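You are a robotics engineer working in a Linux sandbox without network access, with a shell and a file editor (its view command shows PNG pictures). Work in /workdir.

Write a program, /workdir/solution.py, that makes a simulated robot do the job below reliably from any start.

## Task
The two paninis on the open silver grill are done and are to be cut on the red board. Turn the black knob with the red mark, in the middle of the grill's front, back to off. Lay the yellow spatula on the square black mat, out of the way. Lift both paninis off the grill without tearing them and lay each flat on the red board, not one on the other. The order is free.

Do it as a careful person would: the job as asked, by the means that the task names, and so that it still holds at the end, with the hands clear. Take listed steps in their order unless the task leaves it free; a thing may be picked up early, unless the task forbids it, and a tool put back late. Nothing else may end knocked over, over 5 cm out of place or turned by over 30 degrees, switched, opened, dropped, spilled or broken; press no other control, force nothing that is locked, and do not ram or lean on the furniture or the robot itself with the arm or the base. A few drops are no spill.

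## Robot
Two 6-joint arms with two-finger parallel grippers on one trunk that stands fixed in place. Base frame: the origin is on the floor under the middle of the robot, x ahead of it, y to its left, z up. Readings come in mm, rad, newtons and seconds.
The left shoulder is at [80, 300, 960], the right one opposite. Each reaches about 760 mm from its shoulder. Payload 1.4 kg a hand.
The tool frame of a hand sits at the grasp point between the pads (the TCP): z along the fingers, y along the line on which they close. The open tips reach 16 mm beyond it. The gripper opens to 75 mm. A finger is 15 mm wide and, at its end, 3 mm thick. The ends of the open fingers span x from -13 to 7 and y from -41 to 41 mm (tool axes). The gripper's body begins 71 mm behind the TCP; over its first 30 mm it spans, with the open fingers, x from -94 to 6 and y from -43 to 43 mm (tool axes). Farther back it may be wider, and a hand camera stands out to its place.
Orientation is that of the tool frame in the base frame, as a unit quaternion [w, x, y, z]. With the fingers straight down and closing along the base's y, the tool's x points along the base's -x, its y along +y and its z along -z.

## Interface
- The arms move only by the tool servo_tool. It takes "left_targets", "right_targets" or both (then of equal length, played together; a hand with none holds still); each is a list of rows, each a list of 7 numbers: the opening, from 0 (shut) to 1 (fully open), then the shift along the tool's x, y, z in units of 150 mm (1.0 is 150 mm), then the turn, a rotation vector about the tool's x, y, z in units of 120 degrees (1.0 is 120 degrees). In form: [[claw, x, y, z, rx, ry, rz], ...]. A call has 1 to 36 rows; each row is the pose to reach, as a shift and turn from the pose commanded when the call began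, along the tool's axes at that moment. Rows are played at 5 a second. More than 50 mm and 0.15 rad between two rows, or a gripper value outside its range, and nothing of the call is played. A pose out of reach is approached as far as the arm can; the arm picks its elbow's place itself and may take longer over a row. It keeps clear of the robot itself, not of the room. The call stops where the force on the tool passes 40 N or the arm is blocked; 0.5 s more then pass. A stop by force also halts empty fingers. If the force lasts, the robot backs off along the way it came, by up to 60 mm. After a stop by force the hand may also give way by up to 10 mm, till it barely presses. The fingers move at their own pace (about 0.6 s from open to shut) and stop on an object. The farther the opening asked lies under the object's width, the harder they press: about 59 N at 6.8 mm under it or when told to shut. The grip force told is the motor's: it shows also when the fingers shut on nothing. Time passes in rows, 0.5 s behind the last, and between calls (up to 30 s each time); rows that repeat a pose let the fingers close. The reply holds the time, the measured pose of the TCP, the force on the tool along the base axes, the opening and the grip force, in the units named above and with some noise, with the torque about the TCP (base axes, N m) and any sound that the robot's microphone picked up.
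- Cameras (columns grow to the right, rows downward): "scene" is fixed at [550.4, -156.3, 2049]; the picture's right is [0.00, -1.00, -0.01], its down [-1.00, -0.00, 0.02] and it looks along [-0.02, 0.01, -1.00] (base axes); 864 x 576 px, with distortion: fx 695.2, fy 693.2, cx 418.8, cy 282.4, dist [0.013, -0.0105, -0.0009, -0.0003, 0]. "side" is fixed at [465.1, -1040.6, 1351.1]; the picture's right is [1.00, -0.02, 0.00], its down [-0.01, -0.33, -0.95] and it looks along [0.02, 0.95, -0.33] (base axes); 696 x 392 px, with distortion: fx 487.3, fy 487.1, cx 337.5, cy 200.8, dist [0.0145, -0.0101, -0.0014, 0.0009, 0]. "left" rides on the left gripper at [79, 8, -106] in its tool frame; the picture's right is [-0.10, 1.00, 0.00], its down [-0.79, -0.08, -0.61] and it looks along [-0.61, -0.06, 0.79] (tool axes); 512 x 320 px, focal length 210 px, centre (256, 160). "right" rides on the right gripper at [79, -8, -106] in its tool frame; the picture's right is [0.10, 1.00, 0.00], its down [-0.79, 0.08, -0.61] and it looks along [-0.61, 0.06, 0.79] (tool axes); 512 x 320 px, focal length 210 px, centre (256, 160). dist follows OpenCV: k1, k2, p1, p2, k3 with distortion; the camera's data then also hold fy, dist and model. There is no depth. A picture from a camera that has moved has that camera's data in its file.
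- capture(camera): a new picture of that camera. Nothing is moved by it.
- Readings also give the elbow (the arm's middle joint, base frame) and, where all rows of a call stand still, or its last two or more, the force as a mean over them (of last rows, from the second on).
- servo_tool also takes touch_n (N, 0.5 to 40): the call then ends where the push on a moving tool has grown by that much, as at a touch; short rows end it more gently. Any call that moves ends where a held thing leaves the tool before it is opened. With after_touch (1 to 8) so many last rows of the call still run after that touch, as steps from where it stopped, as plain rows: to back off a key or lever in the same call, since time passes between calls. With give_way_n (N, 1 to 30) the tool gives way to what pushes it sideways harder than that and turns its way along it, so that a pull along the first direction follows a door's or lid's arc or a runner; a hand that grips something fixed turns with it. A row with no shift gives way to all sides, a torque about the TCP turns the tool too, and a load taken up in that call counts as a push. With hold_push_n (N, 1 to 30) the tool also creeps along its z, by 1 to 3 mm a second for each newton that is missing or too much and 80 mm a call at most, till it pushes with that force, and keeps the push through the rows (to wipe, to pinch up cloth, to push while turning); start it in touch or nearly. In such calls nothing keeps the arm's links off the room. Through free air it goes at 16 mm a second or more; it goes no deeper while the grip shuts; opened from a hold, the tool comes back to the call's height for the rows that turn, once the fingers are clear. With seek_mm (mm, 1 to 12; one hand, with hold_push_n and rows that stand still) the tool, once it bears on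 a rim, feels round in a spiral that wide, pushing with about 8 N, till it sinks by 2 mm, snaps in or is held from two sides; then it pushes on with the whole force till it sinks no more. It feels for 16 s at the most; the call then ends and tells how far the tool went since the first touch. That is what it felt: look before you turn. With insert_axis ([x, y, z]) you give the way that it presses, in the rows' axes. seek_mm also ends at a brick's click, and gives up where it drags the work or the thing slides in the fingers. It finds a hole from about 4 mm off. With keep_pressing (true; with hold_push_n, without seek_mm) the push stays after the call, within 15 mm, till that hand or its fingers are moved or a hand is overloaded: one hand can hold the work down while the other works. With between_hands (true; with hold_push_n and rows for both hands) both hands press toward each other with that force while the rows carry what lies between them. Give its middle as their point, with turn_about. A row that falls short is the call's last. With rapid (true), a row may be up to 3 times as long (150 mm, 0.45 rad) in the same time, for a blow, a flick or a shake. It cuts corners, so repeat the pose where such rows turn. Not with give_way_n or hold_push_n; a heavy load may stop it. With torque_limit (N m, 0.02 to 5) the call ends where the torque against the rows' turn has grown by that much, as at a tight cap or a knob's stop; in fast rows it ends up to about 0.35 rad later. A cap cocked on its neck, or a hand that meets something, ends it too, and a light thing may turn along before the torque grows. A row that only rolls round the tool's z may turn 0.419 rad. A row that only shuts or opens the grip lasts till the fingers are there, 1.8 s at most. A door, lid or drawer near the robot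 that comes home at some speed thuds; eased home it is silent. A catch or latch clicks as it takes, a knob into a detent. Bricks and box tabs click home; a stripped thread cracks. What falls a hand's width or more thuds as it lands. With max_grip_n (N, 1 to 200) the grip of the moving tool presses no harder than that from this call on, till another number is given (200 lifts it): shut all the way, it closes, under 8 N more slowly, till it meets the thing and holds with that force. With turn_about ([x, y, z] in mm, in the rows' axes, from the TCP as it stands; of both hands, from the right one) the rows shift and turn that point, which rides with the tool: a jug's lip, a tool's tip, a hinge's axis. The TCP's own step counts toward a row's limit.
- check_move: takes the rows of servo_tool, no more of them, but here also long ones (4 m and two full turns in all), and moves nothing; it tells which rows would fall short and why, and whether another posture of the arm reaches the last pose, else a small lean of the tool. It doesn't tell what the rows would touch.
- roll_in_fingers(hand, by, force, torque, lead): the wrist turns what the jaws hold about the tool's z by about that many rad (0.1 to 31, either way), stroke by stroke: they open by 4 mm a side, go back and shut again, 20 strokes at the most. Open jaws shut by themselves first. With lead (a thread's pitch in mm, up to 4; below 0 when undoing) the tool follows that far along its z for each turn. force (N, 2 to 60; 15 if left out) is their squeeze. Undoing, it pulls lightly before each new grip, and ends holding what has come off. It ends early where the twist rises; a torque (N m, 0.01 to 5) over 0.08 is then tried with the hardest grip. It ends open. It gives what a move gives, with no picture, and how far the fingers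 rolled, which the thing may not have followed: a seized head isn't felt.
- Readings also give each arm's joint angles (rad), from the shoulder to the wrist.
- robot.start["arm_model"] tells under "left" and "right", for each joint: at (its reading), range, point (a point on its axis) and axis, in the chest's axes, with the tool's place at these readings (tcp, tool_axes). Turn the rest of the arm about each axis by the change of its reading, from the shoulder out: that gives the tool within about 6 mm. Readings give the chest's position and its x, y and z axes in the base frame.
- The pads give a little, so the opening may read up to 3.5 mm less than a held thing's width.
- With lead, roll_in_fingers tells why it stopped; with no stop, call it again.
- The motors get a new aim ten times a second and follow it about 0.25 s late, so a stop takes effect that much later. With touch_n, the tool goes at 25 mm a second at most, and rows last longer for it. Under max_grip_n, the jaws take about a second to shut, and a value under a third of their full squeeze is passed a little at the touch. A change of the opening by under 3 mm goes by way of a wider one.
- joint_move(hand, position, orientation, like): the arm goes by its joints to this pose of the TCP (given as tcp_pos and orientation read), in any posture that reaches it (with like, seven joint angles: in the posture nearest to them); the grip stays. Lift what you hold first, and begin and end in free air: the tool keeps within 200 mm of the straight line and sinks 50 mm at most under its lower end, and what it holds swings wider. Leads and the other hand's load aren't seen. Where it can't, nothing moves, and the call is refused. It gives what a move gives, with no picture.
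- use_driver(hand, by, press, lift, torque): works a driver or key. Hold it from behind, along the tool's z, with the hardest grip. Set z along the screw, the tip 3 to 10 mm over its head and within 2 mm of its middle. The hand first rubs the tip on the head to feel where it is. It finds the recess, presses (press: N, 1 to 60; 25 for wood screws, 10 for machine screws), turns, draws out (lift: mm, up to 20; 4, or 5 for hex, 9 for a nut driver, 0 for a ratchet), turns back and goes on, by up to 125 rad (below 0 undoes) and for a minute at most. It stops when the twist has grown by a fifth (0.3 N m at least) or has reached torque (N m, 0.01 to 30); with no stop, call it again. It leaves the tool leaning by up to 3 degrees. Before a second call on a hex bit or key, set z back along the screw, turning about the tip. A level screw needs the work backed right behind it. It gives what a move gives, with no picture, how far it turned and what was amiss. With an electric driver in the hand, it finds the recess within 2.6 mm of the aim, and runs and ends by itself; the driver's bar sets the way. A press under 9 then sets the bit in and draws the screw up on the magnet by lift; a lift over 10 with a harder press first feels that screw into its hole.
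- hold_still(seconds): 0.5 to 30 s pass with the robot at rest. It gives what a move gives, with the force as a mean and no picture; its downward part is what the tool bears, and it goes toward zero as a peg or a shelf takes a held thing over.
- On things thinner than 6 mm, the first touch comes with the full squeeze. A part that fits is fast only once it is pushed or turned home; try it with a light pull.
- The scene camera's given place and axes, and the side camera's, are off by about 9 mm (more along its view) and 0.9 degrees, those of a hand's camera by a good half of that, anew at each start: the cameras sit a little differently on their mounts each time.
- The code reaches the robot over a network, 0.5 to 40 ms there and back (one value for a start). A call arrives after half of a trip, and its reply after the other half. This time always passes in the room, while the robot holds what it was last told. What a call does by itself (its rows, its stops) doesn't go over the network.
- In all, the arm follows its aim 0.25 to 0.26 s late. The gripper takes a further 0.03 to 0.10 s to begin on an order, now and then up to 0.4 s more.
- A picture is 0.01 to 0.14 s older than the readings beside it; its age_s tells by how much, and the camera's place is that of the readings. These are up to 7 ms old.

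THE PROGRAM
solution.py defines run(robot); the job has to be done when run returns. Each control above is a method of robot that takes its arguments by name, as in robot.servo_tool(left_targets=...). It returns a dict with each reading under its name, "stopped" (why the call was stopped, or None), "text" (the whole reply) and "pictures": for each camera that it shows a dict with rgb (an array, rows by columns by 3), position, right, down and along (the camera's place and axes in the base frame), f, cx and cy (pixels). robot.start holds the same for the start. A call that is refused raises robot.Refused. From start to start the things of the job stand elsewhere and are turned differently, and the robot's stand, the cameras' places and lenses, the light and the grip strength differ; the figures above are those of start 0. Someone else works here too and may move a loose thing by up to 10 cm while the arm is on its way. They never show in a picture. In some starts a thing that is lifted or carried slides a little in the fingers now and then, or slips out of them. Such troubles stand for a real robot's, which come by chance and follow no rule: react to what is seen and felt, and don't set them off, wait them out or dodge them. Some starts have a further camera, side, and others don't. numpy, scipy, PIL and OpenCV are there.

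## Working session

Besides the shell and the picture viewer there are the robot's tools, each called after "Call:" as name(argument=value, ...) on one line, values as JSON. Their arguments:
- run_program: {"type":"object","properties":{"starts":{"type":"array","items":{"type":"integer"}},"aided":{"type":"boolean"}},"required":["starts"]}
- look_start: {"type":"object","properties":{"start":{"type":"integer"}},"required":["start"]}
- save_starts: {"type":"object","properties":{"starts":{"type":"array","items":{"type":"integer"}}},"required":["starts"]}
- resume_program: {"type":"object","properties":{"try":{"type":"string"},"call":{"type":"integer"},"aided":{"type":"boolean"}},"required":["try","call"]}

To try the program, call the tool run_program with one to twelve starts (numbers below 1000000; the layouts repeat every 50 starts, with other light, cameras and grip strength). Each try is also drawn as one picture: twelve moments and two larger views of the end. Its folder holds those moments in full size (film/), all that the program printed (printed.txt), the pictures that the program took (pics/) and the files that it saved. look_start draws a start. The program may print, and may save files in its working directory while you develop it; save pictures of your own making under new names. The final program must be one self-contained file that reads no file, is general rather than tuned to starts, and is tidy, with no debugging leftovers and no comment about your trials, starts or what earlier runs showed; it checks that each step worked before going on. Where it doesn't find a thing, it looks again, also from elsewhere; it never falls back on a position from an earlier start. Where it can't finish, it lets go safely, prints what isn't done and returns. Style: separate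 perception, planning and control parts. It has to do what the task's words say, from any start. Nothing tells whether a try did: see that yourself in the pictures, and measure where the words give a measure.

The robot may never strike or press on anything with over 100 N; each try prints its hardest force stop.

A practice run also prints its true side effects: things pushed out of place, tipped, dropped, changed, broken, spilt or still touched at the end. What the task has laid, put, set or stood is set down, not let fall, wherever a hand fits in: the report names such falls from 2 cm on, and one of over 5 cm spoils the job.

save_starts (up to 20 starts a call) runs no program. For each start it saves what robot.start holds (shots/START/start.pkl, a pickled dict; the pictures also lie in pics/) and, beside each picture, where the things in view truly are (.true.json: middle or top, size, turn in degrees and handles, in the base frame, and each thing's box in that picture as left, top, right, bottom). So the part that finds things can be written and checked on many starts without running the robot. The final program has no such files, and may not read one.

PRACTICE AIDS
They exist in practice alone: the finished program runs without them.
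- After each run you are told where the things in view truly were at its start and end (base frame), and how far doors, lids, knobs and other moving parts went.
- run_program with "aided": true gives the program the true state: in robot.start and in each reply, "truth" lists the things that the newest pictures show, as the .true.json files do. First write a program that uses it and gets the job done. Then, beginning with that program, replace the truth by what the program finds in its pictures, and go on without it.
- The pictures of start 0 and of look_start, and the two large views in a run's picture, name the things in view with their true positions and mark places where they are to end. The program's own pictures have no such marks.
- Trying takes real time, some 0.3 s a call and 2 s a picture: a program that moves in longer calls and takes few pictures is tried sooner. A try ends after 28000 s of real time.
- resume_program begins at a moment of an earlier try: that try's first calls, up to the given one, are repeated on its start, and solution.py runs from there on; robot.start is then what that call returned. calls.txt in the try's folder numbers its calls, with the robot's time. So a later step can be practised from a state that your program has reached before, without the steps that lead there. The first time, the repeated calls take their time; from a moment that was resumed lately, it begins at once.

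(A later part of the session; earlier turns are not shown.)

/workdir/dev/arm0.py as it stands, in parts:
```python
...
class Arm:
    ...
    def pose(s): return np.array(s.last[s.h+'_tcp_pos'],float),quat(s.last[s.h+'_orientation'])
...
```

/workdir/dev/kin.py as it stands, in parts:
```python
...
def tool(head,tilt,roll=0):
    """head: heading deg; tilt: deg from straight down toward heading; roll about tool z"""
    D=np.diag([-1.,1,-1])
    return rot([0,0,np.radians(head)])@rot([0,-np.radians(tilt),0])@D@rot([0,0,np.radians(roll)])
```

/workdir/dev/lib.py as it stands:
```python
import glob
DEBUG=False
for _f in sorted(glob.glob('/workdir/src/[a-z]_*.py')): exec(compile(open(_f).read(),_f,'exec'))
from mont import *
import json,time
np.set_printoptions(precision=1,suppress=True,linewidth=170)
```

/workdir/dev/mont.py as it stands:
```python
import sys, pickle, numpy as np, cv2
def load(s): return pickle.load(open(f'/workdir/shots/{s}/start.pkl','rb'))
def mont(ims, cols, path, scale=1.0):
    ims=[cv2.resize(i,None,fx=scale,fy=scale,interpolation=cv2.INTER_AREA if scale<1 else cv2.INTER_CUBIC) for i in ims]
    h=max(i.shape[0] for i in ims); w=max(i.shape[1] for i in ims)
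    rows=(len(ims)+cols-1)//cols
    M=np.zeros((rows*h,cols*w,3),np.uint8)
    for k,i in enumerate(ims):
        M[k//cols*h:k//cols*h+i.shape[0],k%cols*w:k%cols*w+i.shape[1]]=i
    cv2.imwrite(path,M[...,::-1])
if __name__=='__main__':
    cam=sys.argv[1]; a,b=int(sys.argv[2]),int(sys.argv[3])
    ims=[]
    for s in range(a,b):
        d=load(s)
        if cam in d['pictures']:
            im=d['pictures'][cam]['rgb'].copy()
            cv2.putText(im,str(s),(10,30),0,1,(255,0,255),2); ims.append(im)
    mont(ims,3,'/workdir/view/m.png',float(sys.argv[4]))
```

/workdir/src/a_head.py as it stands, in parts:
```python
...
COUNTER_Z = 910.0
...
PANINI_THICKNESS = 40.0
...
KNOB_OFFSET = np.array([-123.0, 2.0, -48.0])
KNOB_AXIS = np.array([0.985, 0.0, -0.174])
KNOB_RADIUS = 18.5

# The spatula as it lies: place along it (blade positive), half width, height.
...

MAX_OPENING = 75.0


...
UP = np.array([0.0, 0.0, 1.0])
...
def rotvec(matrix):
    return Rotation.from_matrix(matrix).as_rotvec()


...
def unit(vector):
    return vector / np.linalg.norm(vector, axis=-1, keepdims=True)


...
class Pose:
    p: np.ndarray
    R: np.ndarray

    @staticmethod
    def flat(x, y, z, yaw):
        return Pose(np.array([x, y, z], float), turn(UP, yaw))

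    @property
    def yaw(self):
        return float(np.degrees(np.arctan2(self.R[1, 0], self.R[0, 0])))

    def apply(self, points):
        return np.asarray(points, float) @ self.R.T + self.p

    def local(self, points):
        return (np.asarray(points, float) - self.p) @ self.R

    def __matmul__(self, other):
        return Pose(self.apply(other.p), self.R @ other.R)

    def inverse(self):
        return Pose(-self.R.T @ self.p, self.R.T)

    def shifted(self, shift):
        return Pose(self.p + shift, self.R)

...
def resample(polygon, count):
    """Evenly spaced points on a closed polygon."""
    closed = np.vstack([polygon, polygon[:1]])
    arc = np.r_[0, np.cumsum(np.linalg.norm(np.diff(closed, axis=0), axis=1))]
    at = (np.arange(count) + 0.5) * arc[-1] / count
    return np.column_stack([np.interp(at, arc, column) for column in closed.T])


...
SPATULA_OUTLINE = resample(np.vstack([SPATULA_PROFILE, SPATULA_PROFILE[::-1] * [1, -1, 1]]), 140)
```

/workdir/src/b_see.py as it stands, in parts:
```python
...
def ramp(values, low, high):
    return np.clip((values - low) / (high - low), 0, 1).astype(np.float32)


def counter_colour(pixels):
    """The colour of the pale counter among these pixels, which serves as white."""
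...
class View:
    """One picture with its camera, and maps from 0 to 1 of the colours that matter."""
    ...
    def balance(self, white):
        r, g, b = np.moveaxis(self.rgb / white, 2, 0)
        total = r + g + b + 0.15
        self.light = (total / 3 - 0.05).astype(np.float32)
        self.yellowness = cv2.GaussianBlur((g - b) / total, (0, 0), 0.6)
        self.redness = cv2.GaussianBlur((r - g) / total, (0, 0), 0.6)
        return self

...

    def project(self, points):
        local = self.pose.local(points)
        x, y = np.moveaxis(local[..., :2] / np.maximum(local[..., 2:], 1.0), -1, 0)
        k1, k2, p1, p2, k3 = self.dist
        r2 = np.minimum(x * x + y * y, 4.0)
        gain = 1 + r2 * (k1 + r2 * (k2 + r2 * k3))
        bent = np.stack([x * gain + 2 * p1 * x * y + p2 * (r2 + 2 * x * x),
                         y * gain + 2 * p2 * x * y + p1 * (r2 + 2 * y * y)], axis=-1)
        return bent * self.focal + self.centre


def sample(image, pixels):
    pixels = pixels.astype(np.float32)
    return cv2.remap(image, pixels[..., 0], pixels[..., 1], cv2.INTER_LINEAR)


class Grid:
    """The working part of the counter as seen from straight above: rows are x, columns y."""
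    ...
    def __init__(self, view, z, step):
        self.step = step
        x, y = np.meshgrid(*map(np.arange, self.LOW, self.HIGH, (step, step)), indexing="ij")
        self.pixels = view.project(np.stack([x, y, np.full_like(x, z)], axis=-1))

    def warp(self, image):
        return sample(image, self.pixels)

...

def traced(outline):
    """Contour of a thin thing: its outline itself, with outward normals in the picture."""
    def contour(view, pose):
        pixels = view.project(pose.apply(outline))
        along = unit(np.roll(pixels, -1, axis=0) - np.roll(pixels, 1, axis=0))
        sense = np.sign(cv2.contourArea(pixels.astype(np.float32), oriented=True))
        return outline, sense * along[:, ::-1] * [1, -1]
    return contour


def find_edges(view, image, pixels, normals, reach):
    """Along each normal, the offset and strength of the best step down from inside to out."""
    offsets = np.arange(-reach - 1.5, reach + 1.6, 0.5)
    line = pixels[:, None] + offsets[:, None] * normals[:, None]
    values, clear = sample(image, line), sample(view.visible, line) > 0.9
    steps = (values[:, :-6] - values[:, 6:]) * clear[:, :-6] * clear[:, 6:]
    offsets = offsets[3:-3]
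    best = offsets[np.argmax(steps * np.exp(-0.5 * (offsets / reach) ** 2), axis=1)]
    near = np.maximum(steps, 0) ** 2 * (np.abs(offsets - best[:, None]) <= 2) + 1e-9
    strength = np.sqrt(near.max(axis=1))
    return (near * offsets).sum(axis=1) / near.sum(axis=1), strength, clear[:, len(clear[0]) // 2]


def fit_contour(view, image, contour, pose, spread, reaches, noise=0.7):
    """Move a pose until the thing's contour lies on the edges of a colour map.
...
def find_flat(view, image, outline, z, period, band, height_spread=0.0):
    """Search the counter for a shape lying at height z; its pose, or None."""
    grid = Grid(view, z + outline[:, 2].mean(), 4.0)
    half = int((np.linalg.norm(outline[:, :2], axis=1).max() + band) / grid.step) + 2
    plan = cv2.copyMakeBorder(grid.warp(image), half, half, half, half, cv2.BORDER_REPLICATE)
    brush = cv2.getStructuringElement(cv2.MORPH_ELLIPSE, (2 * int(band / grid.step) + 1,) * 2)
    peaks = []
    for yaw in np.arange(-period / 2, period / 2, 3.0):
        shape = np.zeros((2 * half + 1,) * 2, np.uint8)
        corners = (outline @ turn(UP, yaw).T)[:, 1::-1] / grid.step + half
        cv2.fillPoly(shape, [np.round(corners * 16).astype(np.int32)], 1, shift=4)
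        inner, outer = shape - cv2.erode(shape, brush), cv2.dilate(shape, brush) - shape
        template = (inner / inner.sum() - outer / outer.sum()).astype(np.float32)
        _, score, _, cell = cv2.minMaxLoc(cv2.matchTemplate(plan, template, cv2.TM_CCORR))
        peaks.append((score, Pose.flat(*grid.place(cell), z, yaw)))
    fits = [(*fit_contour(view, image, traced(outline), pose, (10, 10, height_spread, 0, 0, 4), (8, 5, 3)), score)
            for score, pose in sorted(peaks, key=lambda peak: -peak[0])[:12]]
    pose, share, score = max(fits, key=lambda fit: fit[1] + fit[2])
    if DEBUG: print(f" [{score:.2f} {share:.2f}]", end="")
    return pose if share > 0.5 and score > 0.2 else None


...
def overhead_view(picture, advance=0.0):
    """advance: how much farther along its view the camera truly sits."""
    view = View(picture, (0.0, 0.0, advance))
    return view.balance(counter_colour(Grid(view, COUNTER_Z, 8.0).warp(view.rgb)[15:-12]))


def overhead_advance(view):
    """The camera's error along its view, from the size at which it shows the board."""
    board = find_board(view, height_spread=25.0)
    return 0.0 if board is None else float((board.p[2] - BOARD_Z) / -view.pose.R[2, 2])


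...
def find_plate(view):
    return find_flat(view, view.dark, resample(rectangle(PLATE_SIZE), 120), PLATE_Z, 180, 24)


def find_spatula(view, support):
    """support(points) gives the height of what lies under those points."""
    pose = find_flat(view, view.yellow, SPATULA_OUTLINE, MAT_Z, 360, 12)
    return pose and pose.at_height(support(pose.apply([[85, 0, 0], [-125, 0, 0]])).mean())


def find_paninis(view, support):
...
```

View /workdir/view/m.png

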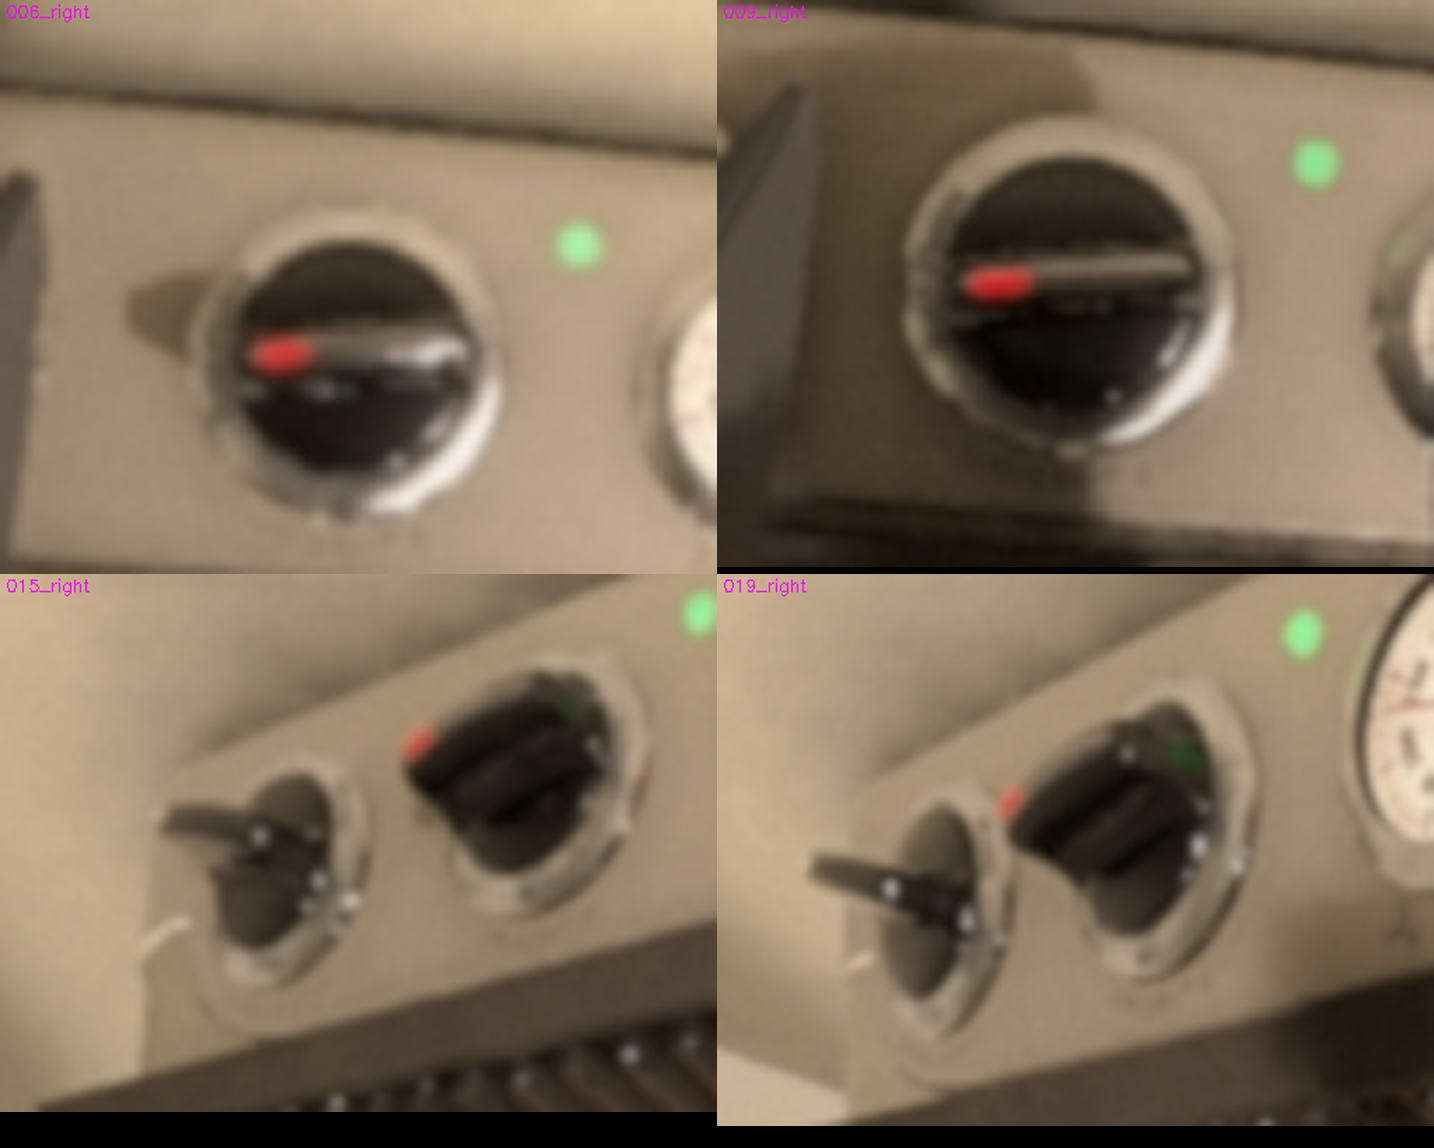

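```bash
cd /workdir/dev && cat > t2.py <<'E'
exec(open('lib.py').read())
def quat(q): return Rotation.from_quat([q[1],q[2],q[3],q[0]]).as_matrix()
ims=[]
for s in (0,3,7,12,21,33):
    d=load(s); v=View(d['pictures']['right']); T=Pose(np.array(d['right_tcp_pos']),quat(d['right_orientation']))
    print(s,T.local(v.pose.p),v.focal,d['right_gripper_width'])
    K=3; im=cv2.resize(v.rgb,None,fx=K,fy=K,interpolation=cv2.INTER_CUBIC)
    for sg in (1,-1):
        P=np.array([[-60,37.5,-30],[-13,37.5,16],[7,37.5,16],[7,40.5,16],[6,67,-62]])*[1,sg,1]
        cv2.polylines(im,[np.round((v.project(T.apply(P))+.5)*K).astype(np.int32)],False,(0,255,0),1)
    ims.append(im[100*K:260*K,60*K:410*K])
mont(ims,2,'../view/m.png',0.8)
E
python3 t2.py
```

```text
0 [  79.6   -7.5 -106.3] [210.2 210.2] 75.1
3 [  79.2   -7.3 -106.6] [210.2 210.2] 75.1
7 [  80.2   -7.9 -106.6] [210.2 210.2] 74.9
12 [  80.2   -8.  -106.5] [210.2 210.2] 75.1
21 [  79.4   -8.4 -106.4] [210.2 210.2] 75.0
33 [  79.5   -8.4 -106.8] [210.2 210.2] 75.0
```

View /workdir/view/m.png

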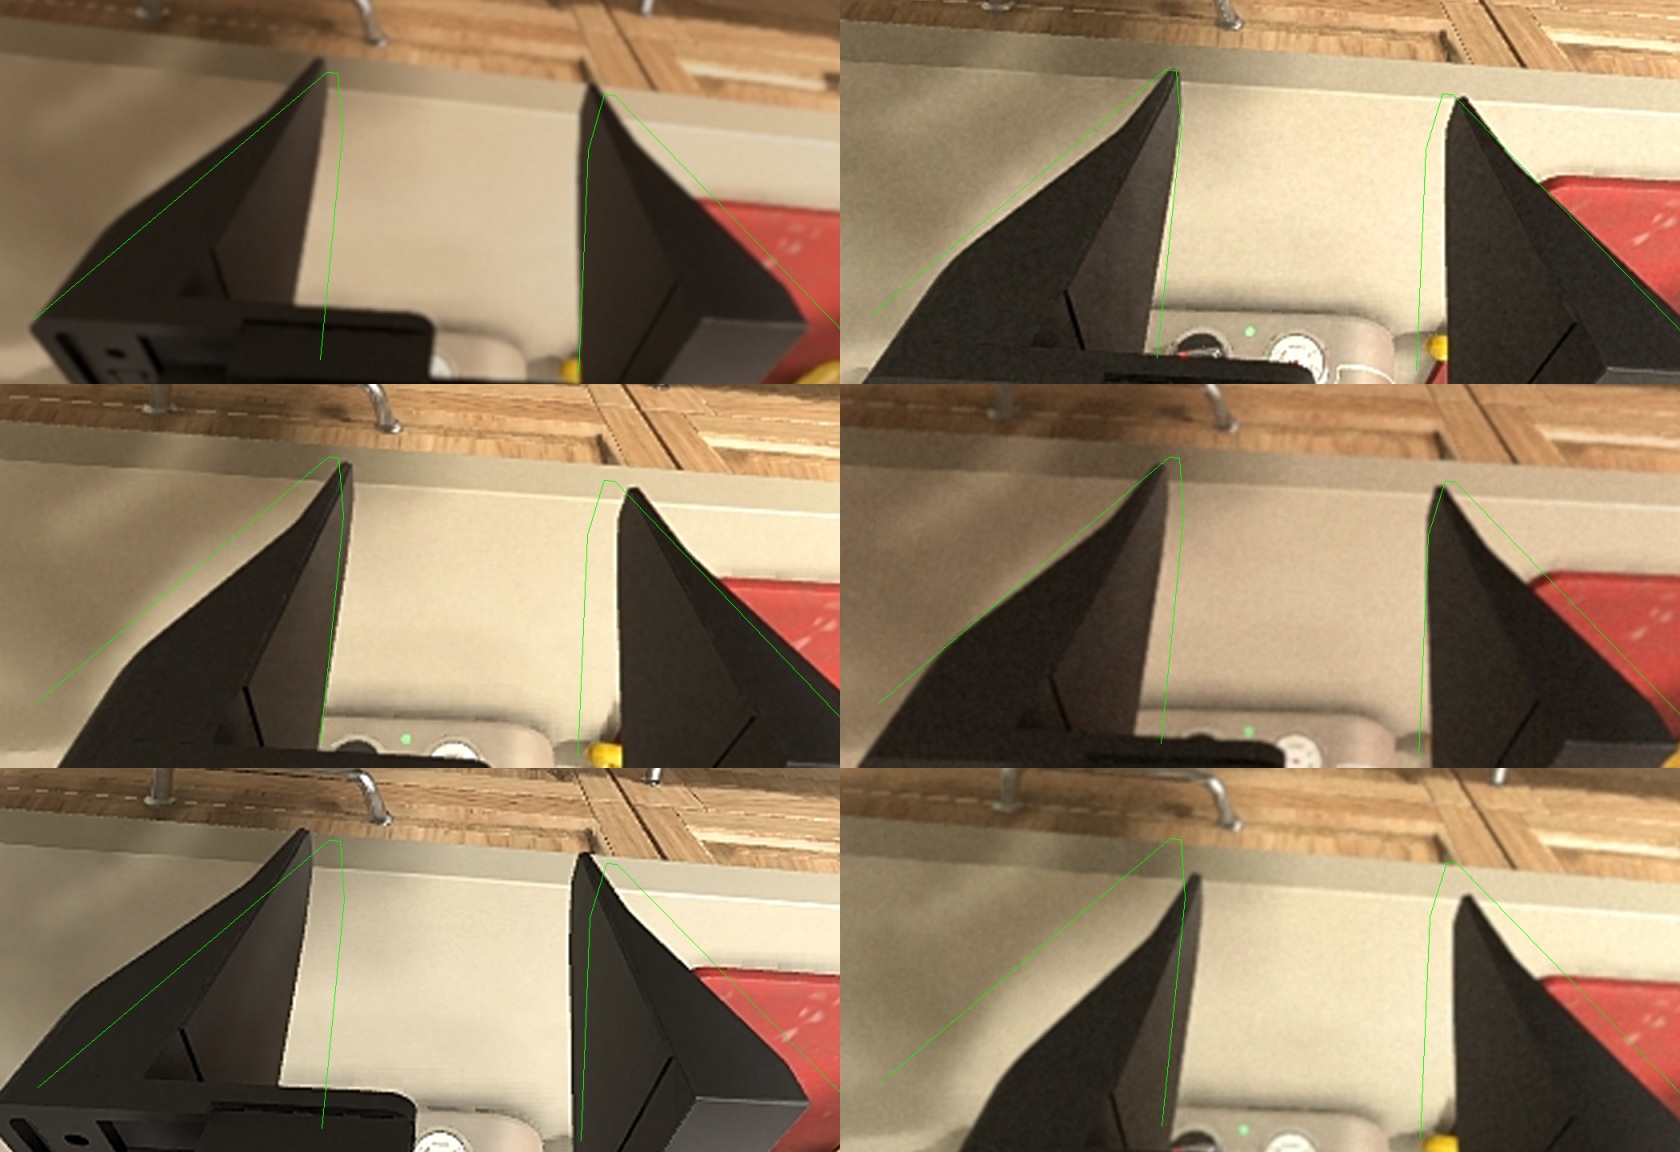

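```bash
cd /workdir/dev && cat > t3.py <<'E'
exec(open('lib.py').read())
from scipy.optimize import least_squares
def quat(q): return Rotation.from_quat([q[1],q[2],q[3],q[0]]).as_matrix()
def model(m):
    return np.array([[-55,0,m[0]],[-13,0,m[1]],[m[2],0,m[3]],[m[2],2.5,m[3]],[6,m[4],m[7]],[6,m[5],m[8]],[6,m[6],-58]])
def outl(m,sg):
    P=model(m); n=[8,5,1,6,8,3]
    pts=np.vstack([P[i]+(P[i+1]-P[i])*((np.arange(k)+.5)/k)[:,None] for i,k in enumerate(n)])
    tan=np.vstack([np.tile(P[i+1]-P[i],(k,1)) for i,k in enumerate(n)])
    return (pts+[0,37.5,0])*[1,sg,1],tan*[1,sg,1]
def contour_for(m):
    def c(view,pose):
        A=[];N=[]
        for sg in (1,-1):
            p,t=outl(m,sg); d=unit(view.project(pose.apply(p+0.01*t))-view.project(pose.apply(p)))
            A.append(p);N.append(sg*d[:,::-1]*[1,-1])
        return np.vstack(A),np.vstack(N)
    return c
D=[]
for s in range(40):
    d=load(s); v=View(d['pictures']['right']); T=Pose(np.array(d['right_tcp_pos']),quat(d['right_orientation']))
    v.balance(counter_colour(v.rgb[:200])); D.append((v,T,ramp(v.light,0.75,0.15)))
m=np.array([-25,14,6,16,9,24,26,-10,-48.])
for it in range(5):
    F=[fit_contour(v,im,contour_for(m),T,(4,4,4,.3,.3,.3),(16,12,8,5,3,3)) for v,T,im in D]
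    sh=np.array([T.local(f[0].p) for f,(v,T,im) in zip(F,D)]); ro=np.array([np.degrees(rotvec(T.R.T@f[0].R)) for f,(v,T,im) in zip(F,D)])
    print(m,'mean',sh.mean(0),'std',sh.std(0),ro.mean(0),ro.std(0),'share',np.min([f[1] for f in F]).round(2),np.mean([f[1] for f in F]).round(2))
    obs=[]
    for (P,_),(v,T,im) in zip(F,D):
        p,n=contour_for(m)(v,P); u=v.project(P.apply(p)); o,st,_=find_edges(v,im,u,n,4); obs.append((u+o[:,None]*n,n,st>0.2))
    def res(x):
        mm=x[:9]; S=x[9:].reshape(-1,3); r=[]
        p=np.vstack([outl(mm,1)[0],outl(mm,-1)[0]])
        for (u,n,ok),(v,T,im),s_,f in zip(obs,D,S,F):
            r.append(((v.project(Pose(T.apply(s_),f[0].R).apply(p))-u)*n).sum(1)*ok)
        return np.r_[np.concatenate(r),S.ravel()/4*3]
    x=least_squares(res,np.r_[m,sh.ravel()],loss='soft_l1',max_nfev=8).x; m=x[:9]
ims=[]
for s in (0,3,7,12,21,33):
    v,T,_=D[s]; K=3; im=cv2.resize(v.rgb,None,fx=K,fy=K,interpolation=cv2.INTER_CUBIC)
    for sg in (1,-1):
        cv2.polylines(im,[np.round((v.project(F[s][0].apply((model(m)+[0,37.5,0])*[1,sg,1]))+.5)*K).astype(np.int32)],False,(0,255,0),1)
    ims.append(im[100*K:260*K,60*K:410*K])
mont(ims,2,'../view/m.png',0.7)
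E
time python3 t3.py
```

```text
[-25.  14.   6.  16.   9.  24.  26. -10. -48.] mean [-0.7 -0.9 -3.7] std [4.2 3.9 3.3] [ 0.1 -0.  -0.1] [0.1 0.  0. ] share 0.63 0.71
[-42.4   8.5   2.6  16.3   5.2  20.9  20.5 -13.5 -51.3] mean [ 2.8 -1.2 -1.1] std [4.3 3.8 4.7] [ 0.1  0.  -0. ] [0.1 0.1 0.1] share 0.84 0.94
[-50.2  10.3   2.2  16.    5.2  20.5  21.  -16.2 -52.4] mean [ 3.1 -1.1  0. ] std [4.4 3.8 4.9] [0.1 0.  0. ] [0.2 0.1 0.1] share 0.84 0.95
[-50.4  11.2   2.1  15.8   5.1  20.1  20.8 -16.4 -51.9] mean [ 3.4 -1.1 -0.1] std [4.4 3.8 4.9] [0.1 0.  0. ] [0.2 0.1 0.1] share 0.84 0.95
[-50.3  11.5   2.   15.7   5.   19.8  20.7 -16.6 -51.8] mean [ 3.5 -1.2 -0.1] std [4.4 3.8 5. ] [0.1 0.  0. ] [0.2 0.1 0.1] share 0.84 0.95
real	0m10.251s
user	0m12.357s
sys	0m0.481s
```

View /workdir/view/m.png

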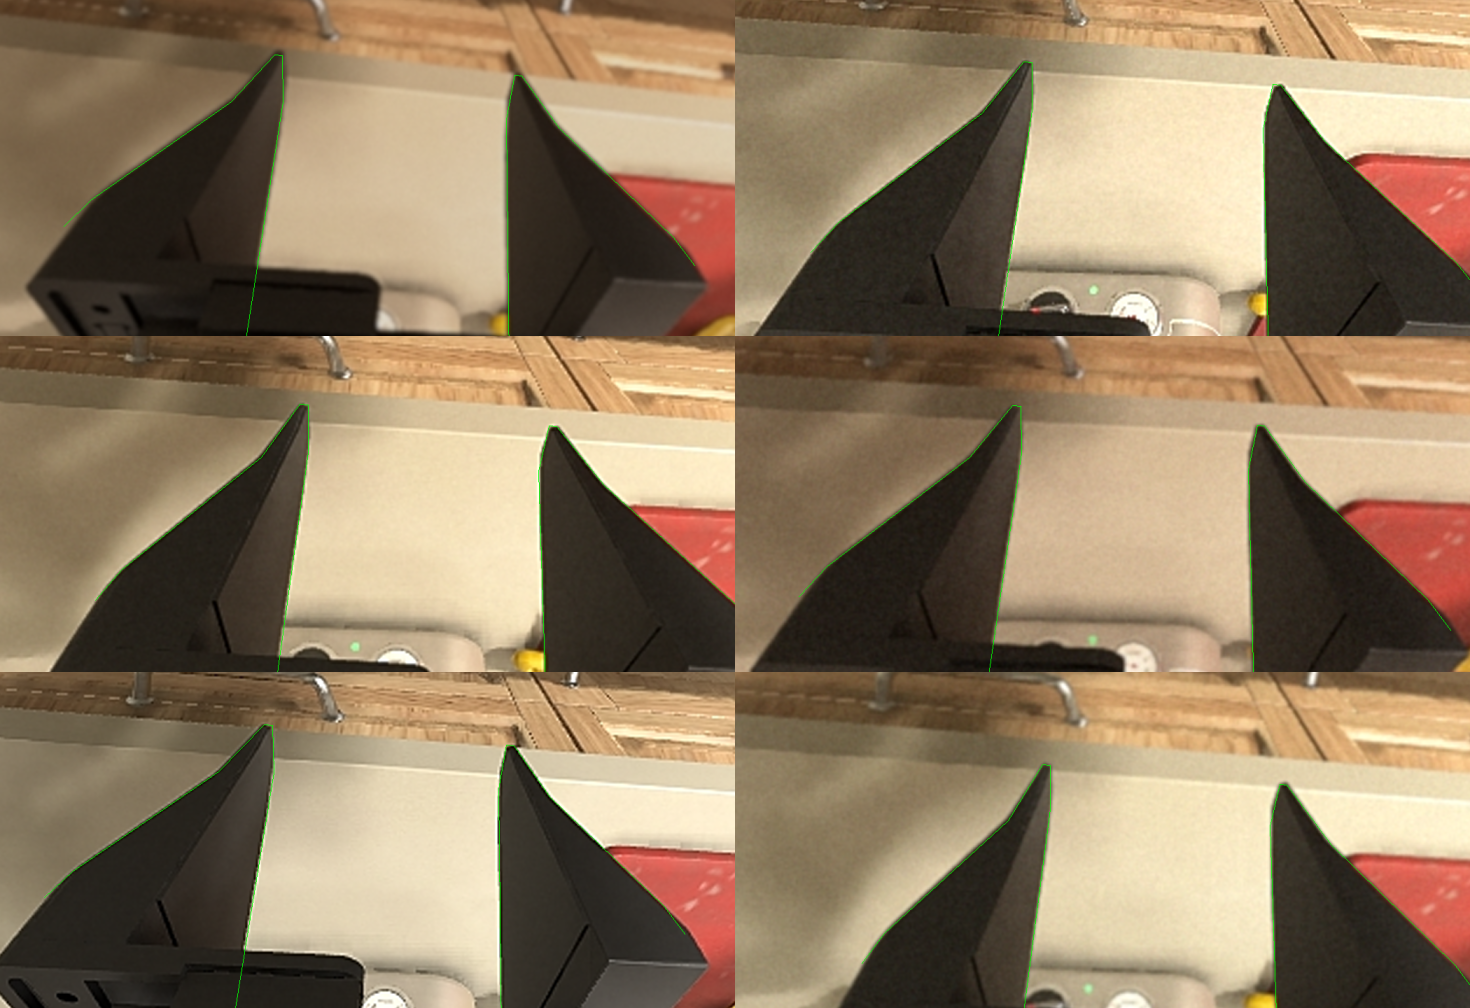

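```bash
cd /workdir/dev && sed -i 's/\[\[-55,0,m\[0\]\],\[-13,0,m\[1\]\]/[[-40,0,m[0]],[-9.5,0,m[1]]/; s/S.ravel()\/4\*3\]/S.ravel()\/4*0.5,S.mean(0)[[0,2]]*100]/; s/m=np.array(\[-25,14,6,16,9,24,26,-10,-48.\])/m=np.array([-28,11.5,5.5,16,5,20,21,-14,-50.])/' t3.py && python3 t3.py
```

```text
[-28.   11.5   5.5  16.    5.   20.   21.  -14.  -50. ] mean [ 2.3 -1.1  0.5] std [4.4 3.8 5. ] [ 0.  -0.1 -0. ] [0.1 0.  0.1] share 0.81 0.88
[-30.6  12.5   3.7  16.    5.8  20.8  22.3 -13.8 -49.5] mean [ 1.8 -1.1 -0.1] std [4.4 3.9 5.1] [ 0.1 -0.  -0. ] [0.2 0.1 0.1] share 0.87 0.98
[-33.8  12.3   5.4  15.5   7.   22.5  23.6 -12.4 -48.9] mean [ 0.2 -1.1 -0.2] std [4.5 3.9 5. ] [ 0.2  0.  -0. ] [0.2 0.1 0.1] share 0.87 0.98
[-34.1  11.9   5.5  15.6   7.1  22.7  23.5 -12.2 -49. ] mean [ 0.  -1.1 -0.1] std [4.5 3.9 5. ] [ 0.2  0.  -0. ] [0.2 0.1 0.1] share 0.87 0.97
[-34.2  11.8   5.5  15.6   7.1  22.8  23.5 -12.1 -49.2] mean [ 0.  -1.1 -0.1] std [4.5 3.9 5. ] [ 0.2  0.  -0. ] [0.2 0.1 0.1] share 0.87 0.97
```

```bash
cd /workdir && python3 - <<'E'
import re
a=open('src/a_head.py').read()
a=a.replace('''KNOB_RADIUS = 18.5
''','''KNOB_RADIUS, KNOB_BAR_HEIGHT = 18.5, 18.0
''')
a=a.replace('''MAX_OPENING = 75.0
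''','''# A finger's rim in tool axes, with y counted outward from its pad.
FINGER = np.array([[-58, 0, -62], [-9.5, 0, 12], [5.5, 0, 15.6], [5.5, 2.5, 15.6],
                   [6, 7, -12], [6, 23, -49], [6, 24, -62]])
MAX_OPENING = 75.0
''')
open('src/a_head.py','w').write(a)
b=open('src/b_see.py').read()
old=b[b.index('def traced(outline):'):b.index('def find_edges')]
new='''def traced(*outlines):
    """Contour of a thin thing: its outlines themselves, with outward normals in the picture."""
    def normals(pixels):
        along = unit(np.roll(pixels, -1, axis=0) - np.roll(pixels, 1, axis=0))
        return np.sign(cv2.contourArea(pixels.astype(np.float32), oriented=True)) * along[:, ::-1] * [1, -1]

    def contour(view, pose):
        return np.vstack(outlines), np.vstack([normals(view.project(pose.apply(o))) for o in outlines])
    return contour


def silhouette(solid):
    """Contour of a convex thing, given by points on its surface."""
    def contour(view, pose):
        pixels = view.project(pose.apply(solid))
        hull = cv2.convexHull(pixels.astype(np.float32), returnPoints=False)[:, 0]
        rim = resample(np.column_stack([10 * pixels, solid])[hull], 80)
        return traced(rim[:, 2:])(view, pose)
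    return contour


'''
b=b.replace(old,new)
b=b.replace('''    if DEBUG: print(f" [{score:.2f} {share:.2f}]", end="")\n''','')
open('src/b_see.py','w').write(b)
E
cat > src/c_hand.py <<'E'


# ======================================================================================
# Perception: the hand cameras
# ======================================================================================

def finger_rims(opening):
    return [(FINGER + [0, opening / 2, 0]) * [1, side, 1] for side in (1, -1)]


class HandCamera:
    """Takes its white from the counter and its true place from the fingers that it shows."""

    def __init__(self, picture, tool, opening):
        view = View(picture)
        grid = Grid(view, COUNTER_Z, 4.0)
        x, y = np.moveaxis(grid.points[..., :2] - tool.p[:2], -1, 0)
        near = grid.warp(view.rgb)[(np.abs(x - 170) < 70) & (np.abs(y) < 200)]
        self.white = counter_colour(near)
        view.balance(self.white)
        fingers = traced(*[resample(rim, 80) for rim in finger_rims(opening)])
        seen, share = fit_contour(view, ramp(view.light, 0.75, 0.15), fingers, tool,
                                  (4, 4, 4, 0.1, 0.1, 0.1), (16, 12, 8, 5, 3, 3))
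        self.mount_shift = (tool.p - seen.p) @ view.pose.R if share > 0.4 else np.zeros(3)

    def view(self, picture, tool, opening):
        view = View(picture, self.mount_shift).balance(self.white)
        body = np.array(list(itertools.product((6, -94), (-45, 45), (-54, -80))))
        hidden = np.zeros(view.visible.shape, np.uint8)
        for part in (*finger_rims(opening), body):
            cv2.fillConvexPoly(hidden, cv2.convexHull(view.project(tool.apply(part)).astype(np.int32)), 1)
        view.visible = 1.0 - cv2.dilate(hidden, np.ones((5, 5), np.uint8)).astype(np.float32)
        return view


def search_contour(view, image, contour, guess, spread, shifts):
    """The best fit from starts that are shifted across the view by these lengths."""
    starts = [guess.shifted(view.pose.R[:, :2] @ shift) for shift in itertools.product(shifts, shifts)]
    fits = [fit_contour(view, image, contour, start, spread, (12, 8, 5, 3)) for start in starts]
    best, _ = max(fits, key=lambda fit: fit[1])
    return fit_contour(view, image, contour, best, spread, (5, 3, 3))


@dataclass(frozen=True)
class Knob:
    pose: Pose              # at the middle of its disc: x inward along its axis, z toward off
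    angle: float            # degrees clockwise from off


def knob_pose(plate):
    return plate @ Pose(KNOB_OFFSET, np.column_stack([KNOB_AXIS, [0, 1, 0], np.cross(KNOB_AXIS, [0, 1, 0])]))


def measure_knob(view, guess):
    """The black disc that bears a red mark, or None."""
    bearings = np.linspace(0, 2 * np.pi, 48, endpoint=False)
    circle = np.column_stack([0 * bearings, -np.sin(bearings), np.cos(bearings)])
    black = ramp(np.log(view.light + 0.02), np.log(0.7), np.log(0.12))
    pose, share = search_contour(view, black, traced(KNOB_RADIUS * circle), guess,
                                 (12, 12, 12, 0, 0, 0), (-30, -15, 0, 15, 30))
    across = np.arange(-KNOB_RADIUS, KNOB_RADIUS, 0.5)
    crest = np.stack(np.broadcast_arrays(-KNOB_BAR_HEIGHT, *np.meshgrid(across, across)), axis=-1)
    mark = sample(ramp(view.redness, 0.12, 0.25), view.project(pose.apply(crest)))
    mark = mark * (np.hypot(crest[..., 1], crest[..., 2]) < KNOB_RADIUS)
    if DEBUG: print(f"   knob share {share:.2f} mark {mark.sum():.0f} {np.average(crest, axis=(0, 1), weights=mark+1e-9)}")
    if share < 0.5 or mark.sum() < 20:
        return None
    _, left, up = np.average(crest, axis=(0, 1), weights=mark)
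    return Knob(pose, float(np.degrees(np.arctan2(-left, up))))


def measure_spatula(view, guess):
    pose, share = search_contour(view, view.yellow, traced(SPATULA_OUTLINE), guess,
                                 (12, 12, 5, 1, 1, 4), (-15, 0, 15))
    if DEBUG: print(f"   spatula share {share:.2f} {pose.p - guess.p} {pose.yaw - guess.yaw:.1f}")
    return pose if share > 0.55 else None


def measure_panini(view, guess):
    solid = np.vstack([guess.outline + UP * z for z in (1.0, PANINI_THICKNESS - 1.0)])
    pose, share = search_contour(view, view.bread, silhouette(solid), guess.pose,
                                 (8, 8, 6, 2, 2, 3), (-12, 0, 12))
    if DEBUG: print(f"   panini share {share:.2f} {pose.p - guess.pose.p} {np.degrees(rotvec(pose.R @ guess.pose.R.T))}")
    return replace(guess, pose=pose) if share > 0.45 else None
E
python3 - <<'E'
b=open('/workdir/src/b_see.py').read()
b=b.replace('''        self.pixels = view.project(np.stack([x, y, np.full_like(x, z)], axis=-1))
''','''        self.points = np.stack([x, y, np.full_like(x, z)], axis=-1)
        self.pixels = view.project(self.points)
''')
b=b.replace('''    def project(self, points):''','''    @property
    def bread(self):
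        """All of a panini: face, crust and filling."""
        return (ramp(self.yellowness + self.redness, 0.05, 0.12) * ramp(self.light, 0.08, 0.2)
                * (1 - self.red * ramp(self.redness, 0.15, 0.2)))

    def project(self, points):''')
open('/workdir/src/b_see.py','w').write(b)
E
cd dev && cat > t4.py <<'E'
exec(open('lib.py').read())
DEBUG=True
def quat(q): return Rotation.from_quat([q[1],q[2],q[3],q[0]]).as_matrix()
d=load(0); T0=Pose(np.array(d['right_tcp_pos']),quat(d['right_orientation']))
cam=HandCamera(d['pictures']['right'],T0,75); print(cam.white,cam.mount_shift)
M=T0.inverse()@View(d['pictures']['right']).pose
def hv(run,n):
    r=pickle.load(open(f'../runs/{run}_start0/{n}.pkl','rb')); pic=r['pictures']['right']
    return cam.view(pic,View(pic).pose@M.inverse(),75)
v=overhead_view(d['pictures']['scene']); v=overhead_view(d['pictures']['scene'],overhead_advance(v))
G=find_plate(v); P=sorted(find_paninis(v,lambda P:np.full(len(P),1004.)),key=lambda p:-p.pose.p[1]); S=find_spatula(v,lambda P:np.full(len(P),921.))
print(knob_pose(G).p,P[0].pose.p,S.p)
ims=[]
def show(v,m,*curves):
    K=1.5; a=cv2.resize(v.rgb,None,fx=K,fy=K,interpolation=cv2.INTER_CUBIC); b=cv2.resize(np.dstack([m*255,m*255,m*255*v.visible+80*(1-v.visible)]).astype(np.uint8),None,fx=K,fy=K)
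    for im in (a,b):
        for c in curves: cv2.polylines(im,[np.round(((v.project(c)+.5)*K-.5)*16).astype(np.int32)],True,(0,255,0),1,cv2.LINE_AA,4)
        ims.append(im[30:380])
what=sys.argv[1]
if what=='k':
  for n in ('k1','k2'):
    v=hv('003',n); t=time.time(); k=measure_knob(v,knob_pose(G)); print(k.pose.p,k.angle,time.time()-t)
    b=np.linspace(0,6.28,40); show(v,ramp(np.log(view.light + 0.02), np.log(0.7), np.log(0.12)) if 0 else v.red,k.pose.apply(18.5*np.c_[0*b,np.sin(b),np.cos(b)]))
if what=='p':
  for r,n in (('003','p1'),('003','p2'),('004','a'),('004','b42')):
    v=hv(r,n); t=time.time(); p=measure_panini(v,P[0]); print(p and p.pose.p,time.time()-t); p=p or P[0]
    show(v,v.bread,p.footprint,p.pose.apply(p.outline+[0,0,40]))
if what=='s':
  for n in ('s1','s2','s3','s4'):
    v=hv('006',n); t=time.time(); p=measure_spatula(v,S); print(p and p.p,time.time()-t); p=p or S
    show(v,v.yellow,p.apply(SPATULA_OUTLINE))
mont(ims,2,'../view/m.png')
E
python3 t4.py k; python3 t4.py s; cp ../view/m.png ../view/m2.png; python3 t4.py p
```

```text
[210. 187. 153.] [ 4.5  4.3 -0.4]
[ 540.6 -520.7  956. ] [ 639.4 -461.8 1004. ] [ 574.8 -187.7  921. ]
   knob share 0.92 mark 163 [-18.   -9.4   2.2]
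[ 528.7 -526.9  959.8] 76.95133884737713 0.06711649894714355
   knob share 0.92 mark 152 [-18.   -8.9   1.8]
[ 517.6 -523.1  963. ] 78.56229929810186 0.06885123252868652
[210. 187. 153.] [ 4.5  4.3 -0.4]
[ 540.6 -520.7  956. ] [ 639.4 -461.8 1004. ] [ 574.8 -187.7  921. ]
   spatula share 0.71 [-20.1  11.1  -2. ] -2.8
[ 554.7 -176.6  919. ] 0.03442978858947754
   spatula share 0.69 [-18.7   0.6   5.8] 2.8
[ 556.1 -187.1  926.8] 0.03376436233520508
   spatula share 0.55 [0.8 2.9 7.9] -1.1
None 0.033133745193481445
   spatula share 1.00 [-24.2   5.8   0.6] -1.9
[ 550.6 -181.9  921.6] 0.03304767608642578
[210. 187. 153.] [ 4.5  4.3 -0.4]
[ 540.6 -520.7  956. ] [ 639.4 -461.8 1004. ] [ 574.8 -187.7  921. ]
   panini share 0.79 [-35.   11.3  15.6] [ 1.8  0.7 -4.5]
[ 604.4 -450.5 1019.6] 0.0378570556640625
   panini share 0.82 [-26.7  11.5  10.1] [ 0.9 -2.2  6.1]
[ 612.7 -450.3 1014.1] 0.03719735145568848
   panini share 0.82 [-23.6   4.8   7.9] [ 0.9 -4.8  2.2]
[ 615.8 -457.  1011.9] 0.03364920616149902
   panini share 0.73 [-14.5   1.3   6.8] [-0.2 -4.7  1. ]
[ 624.9 -460.5 1010.8] 0.0341796875
```

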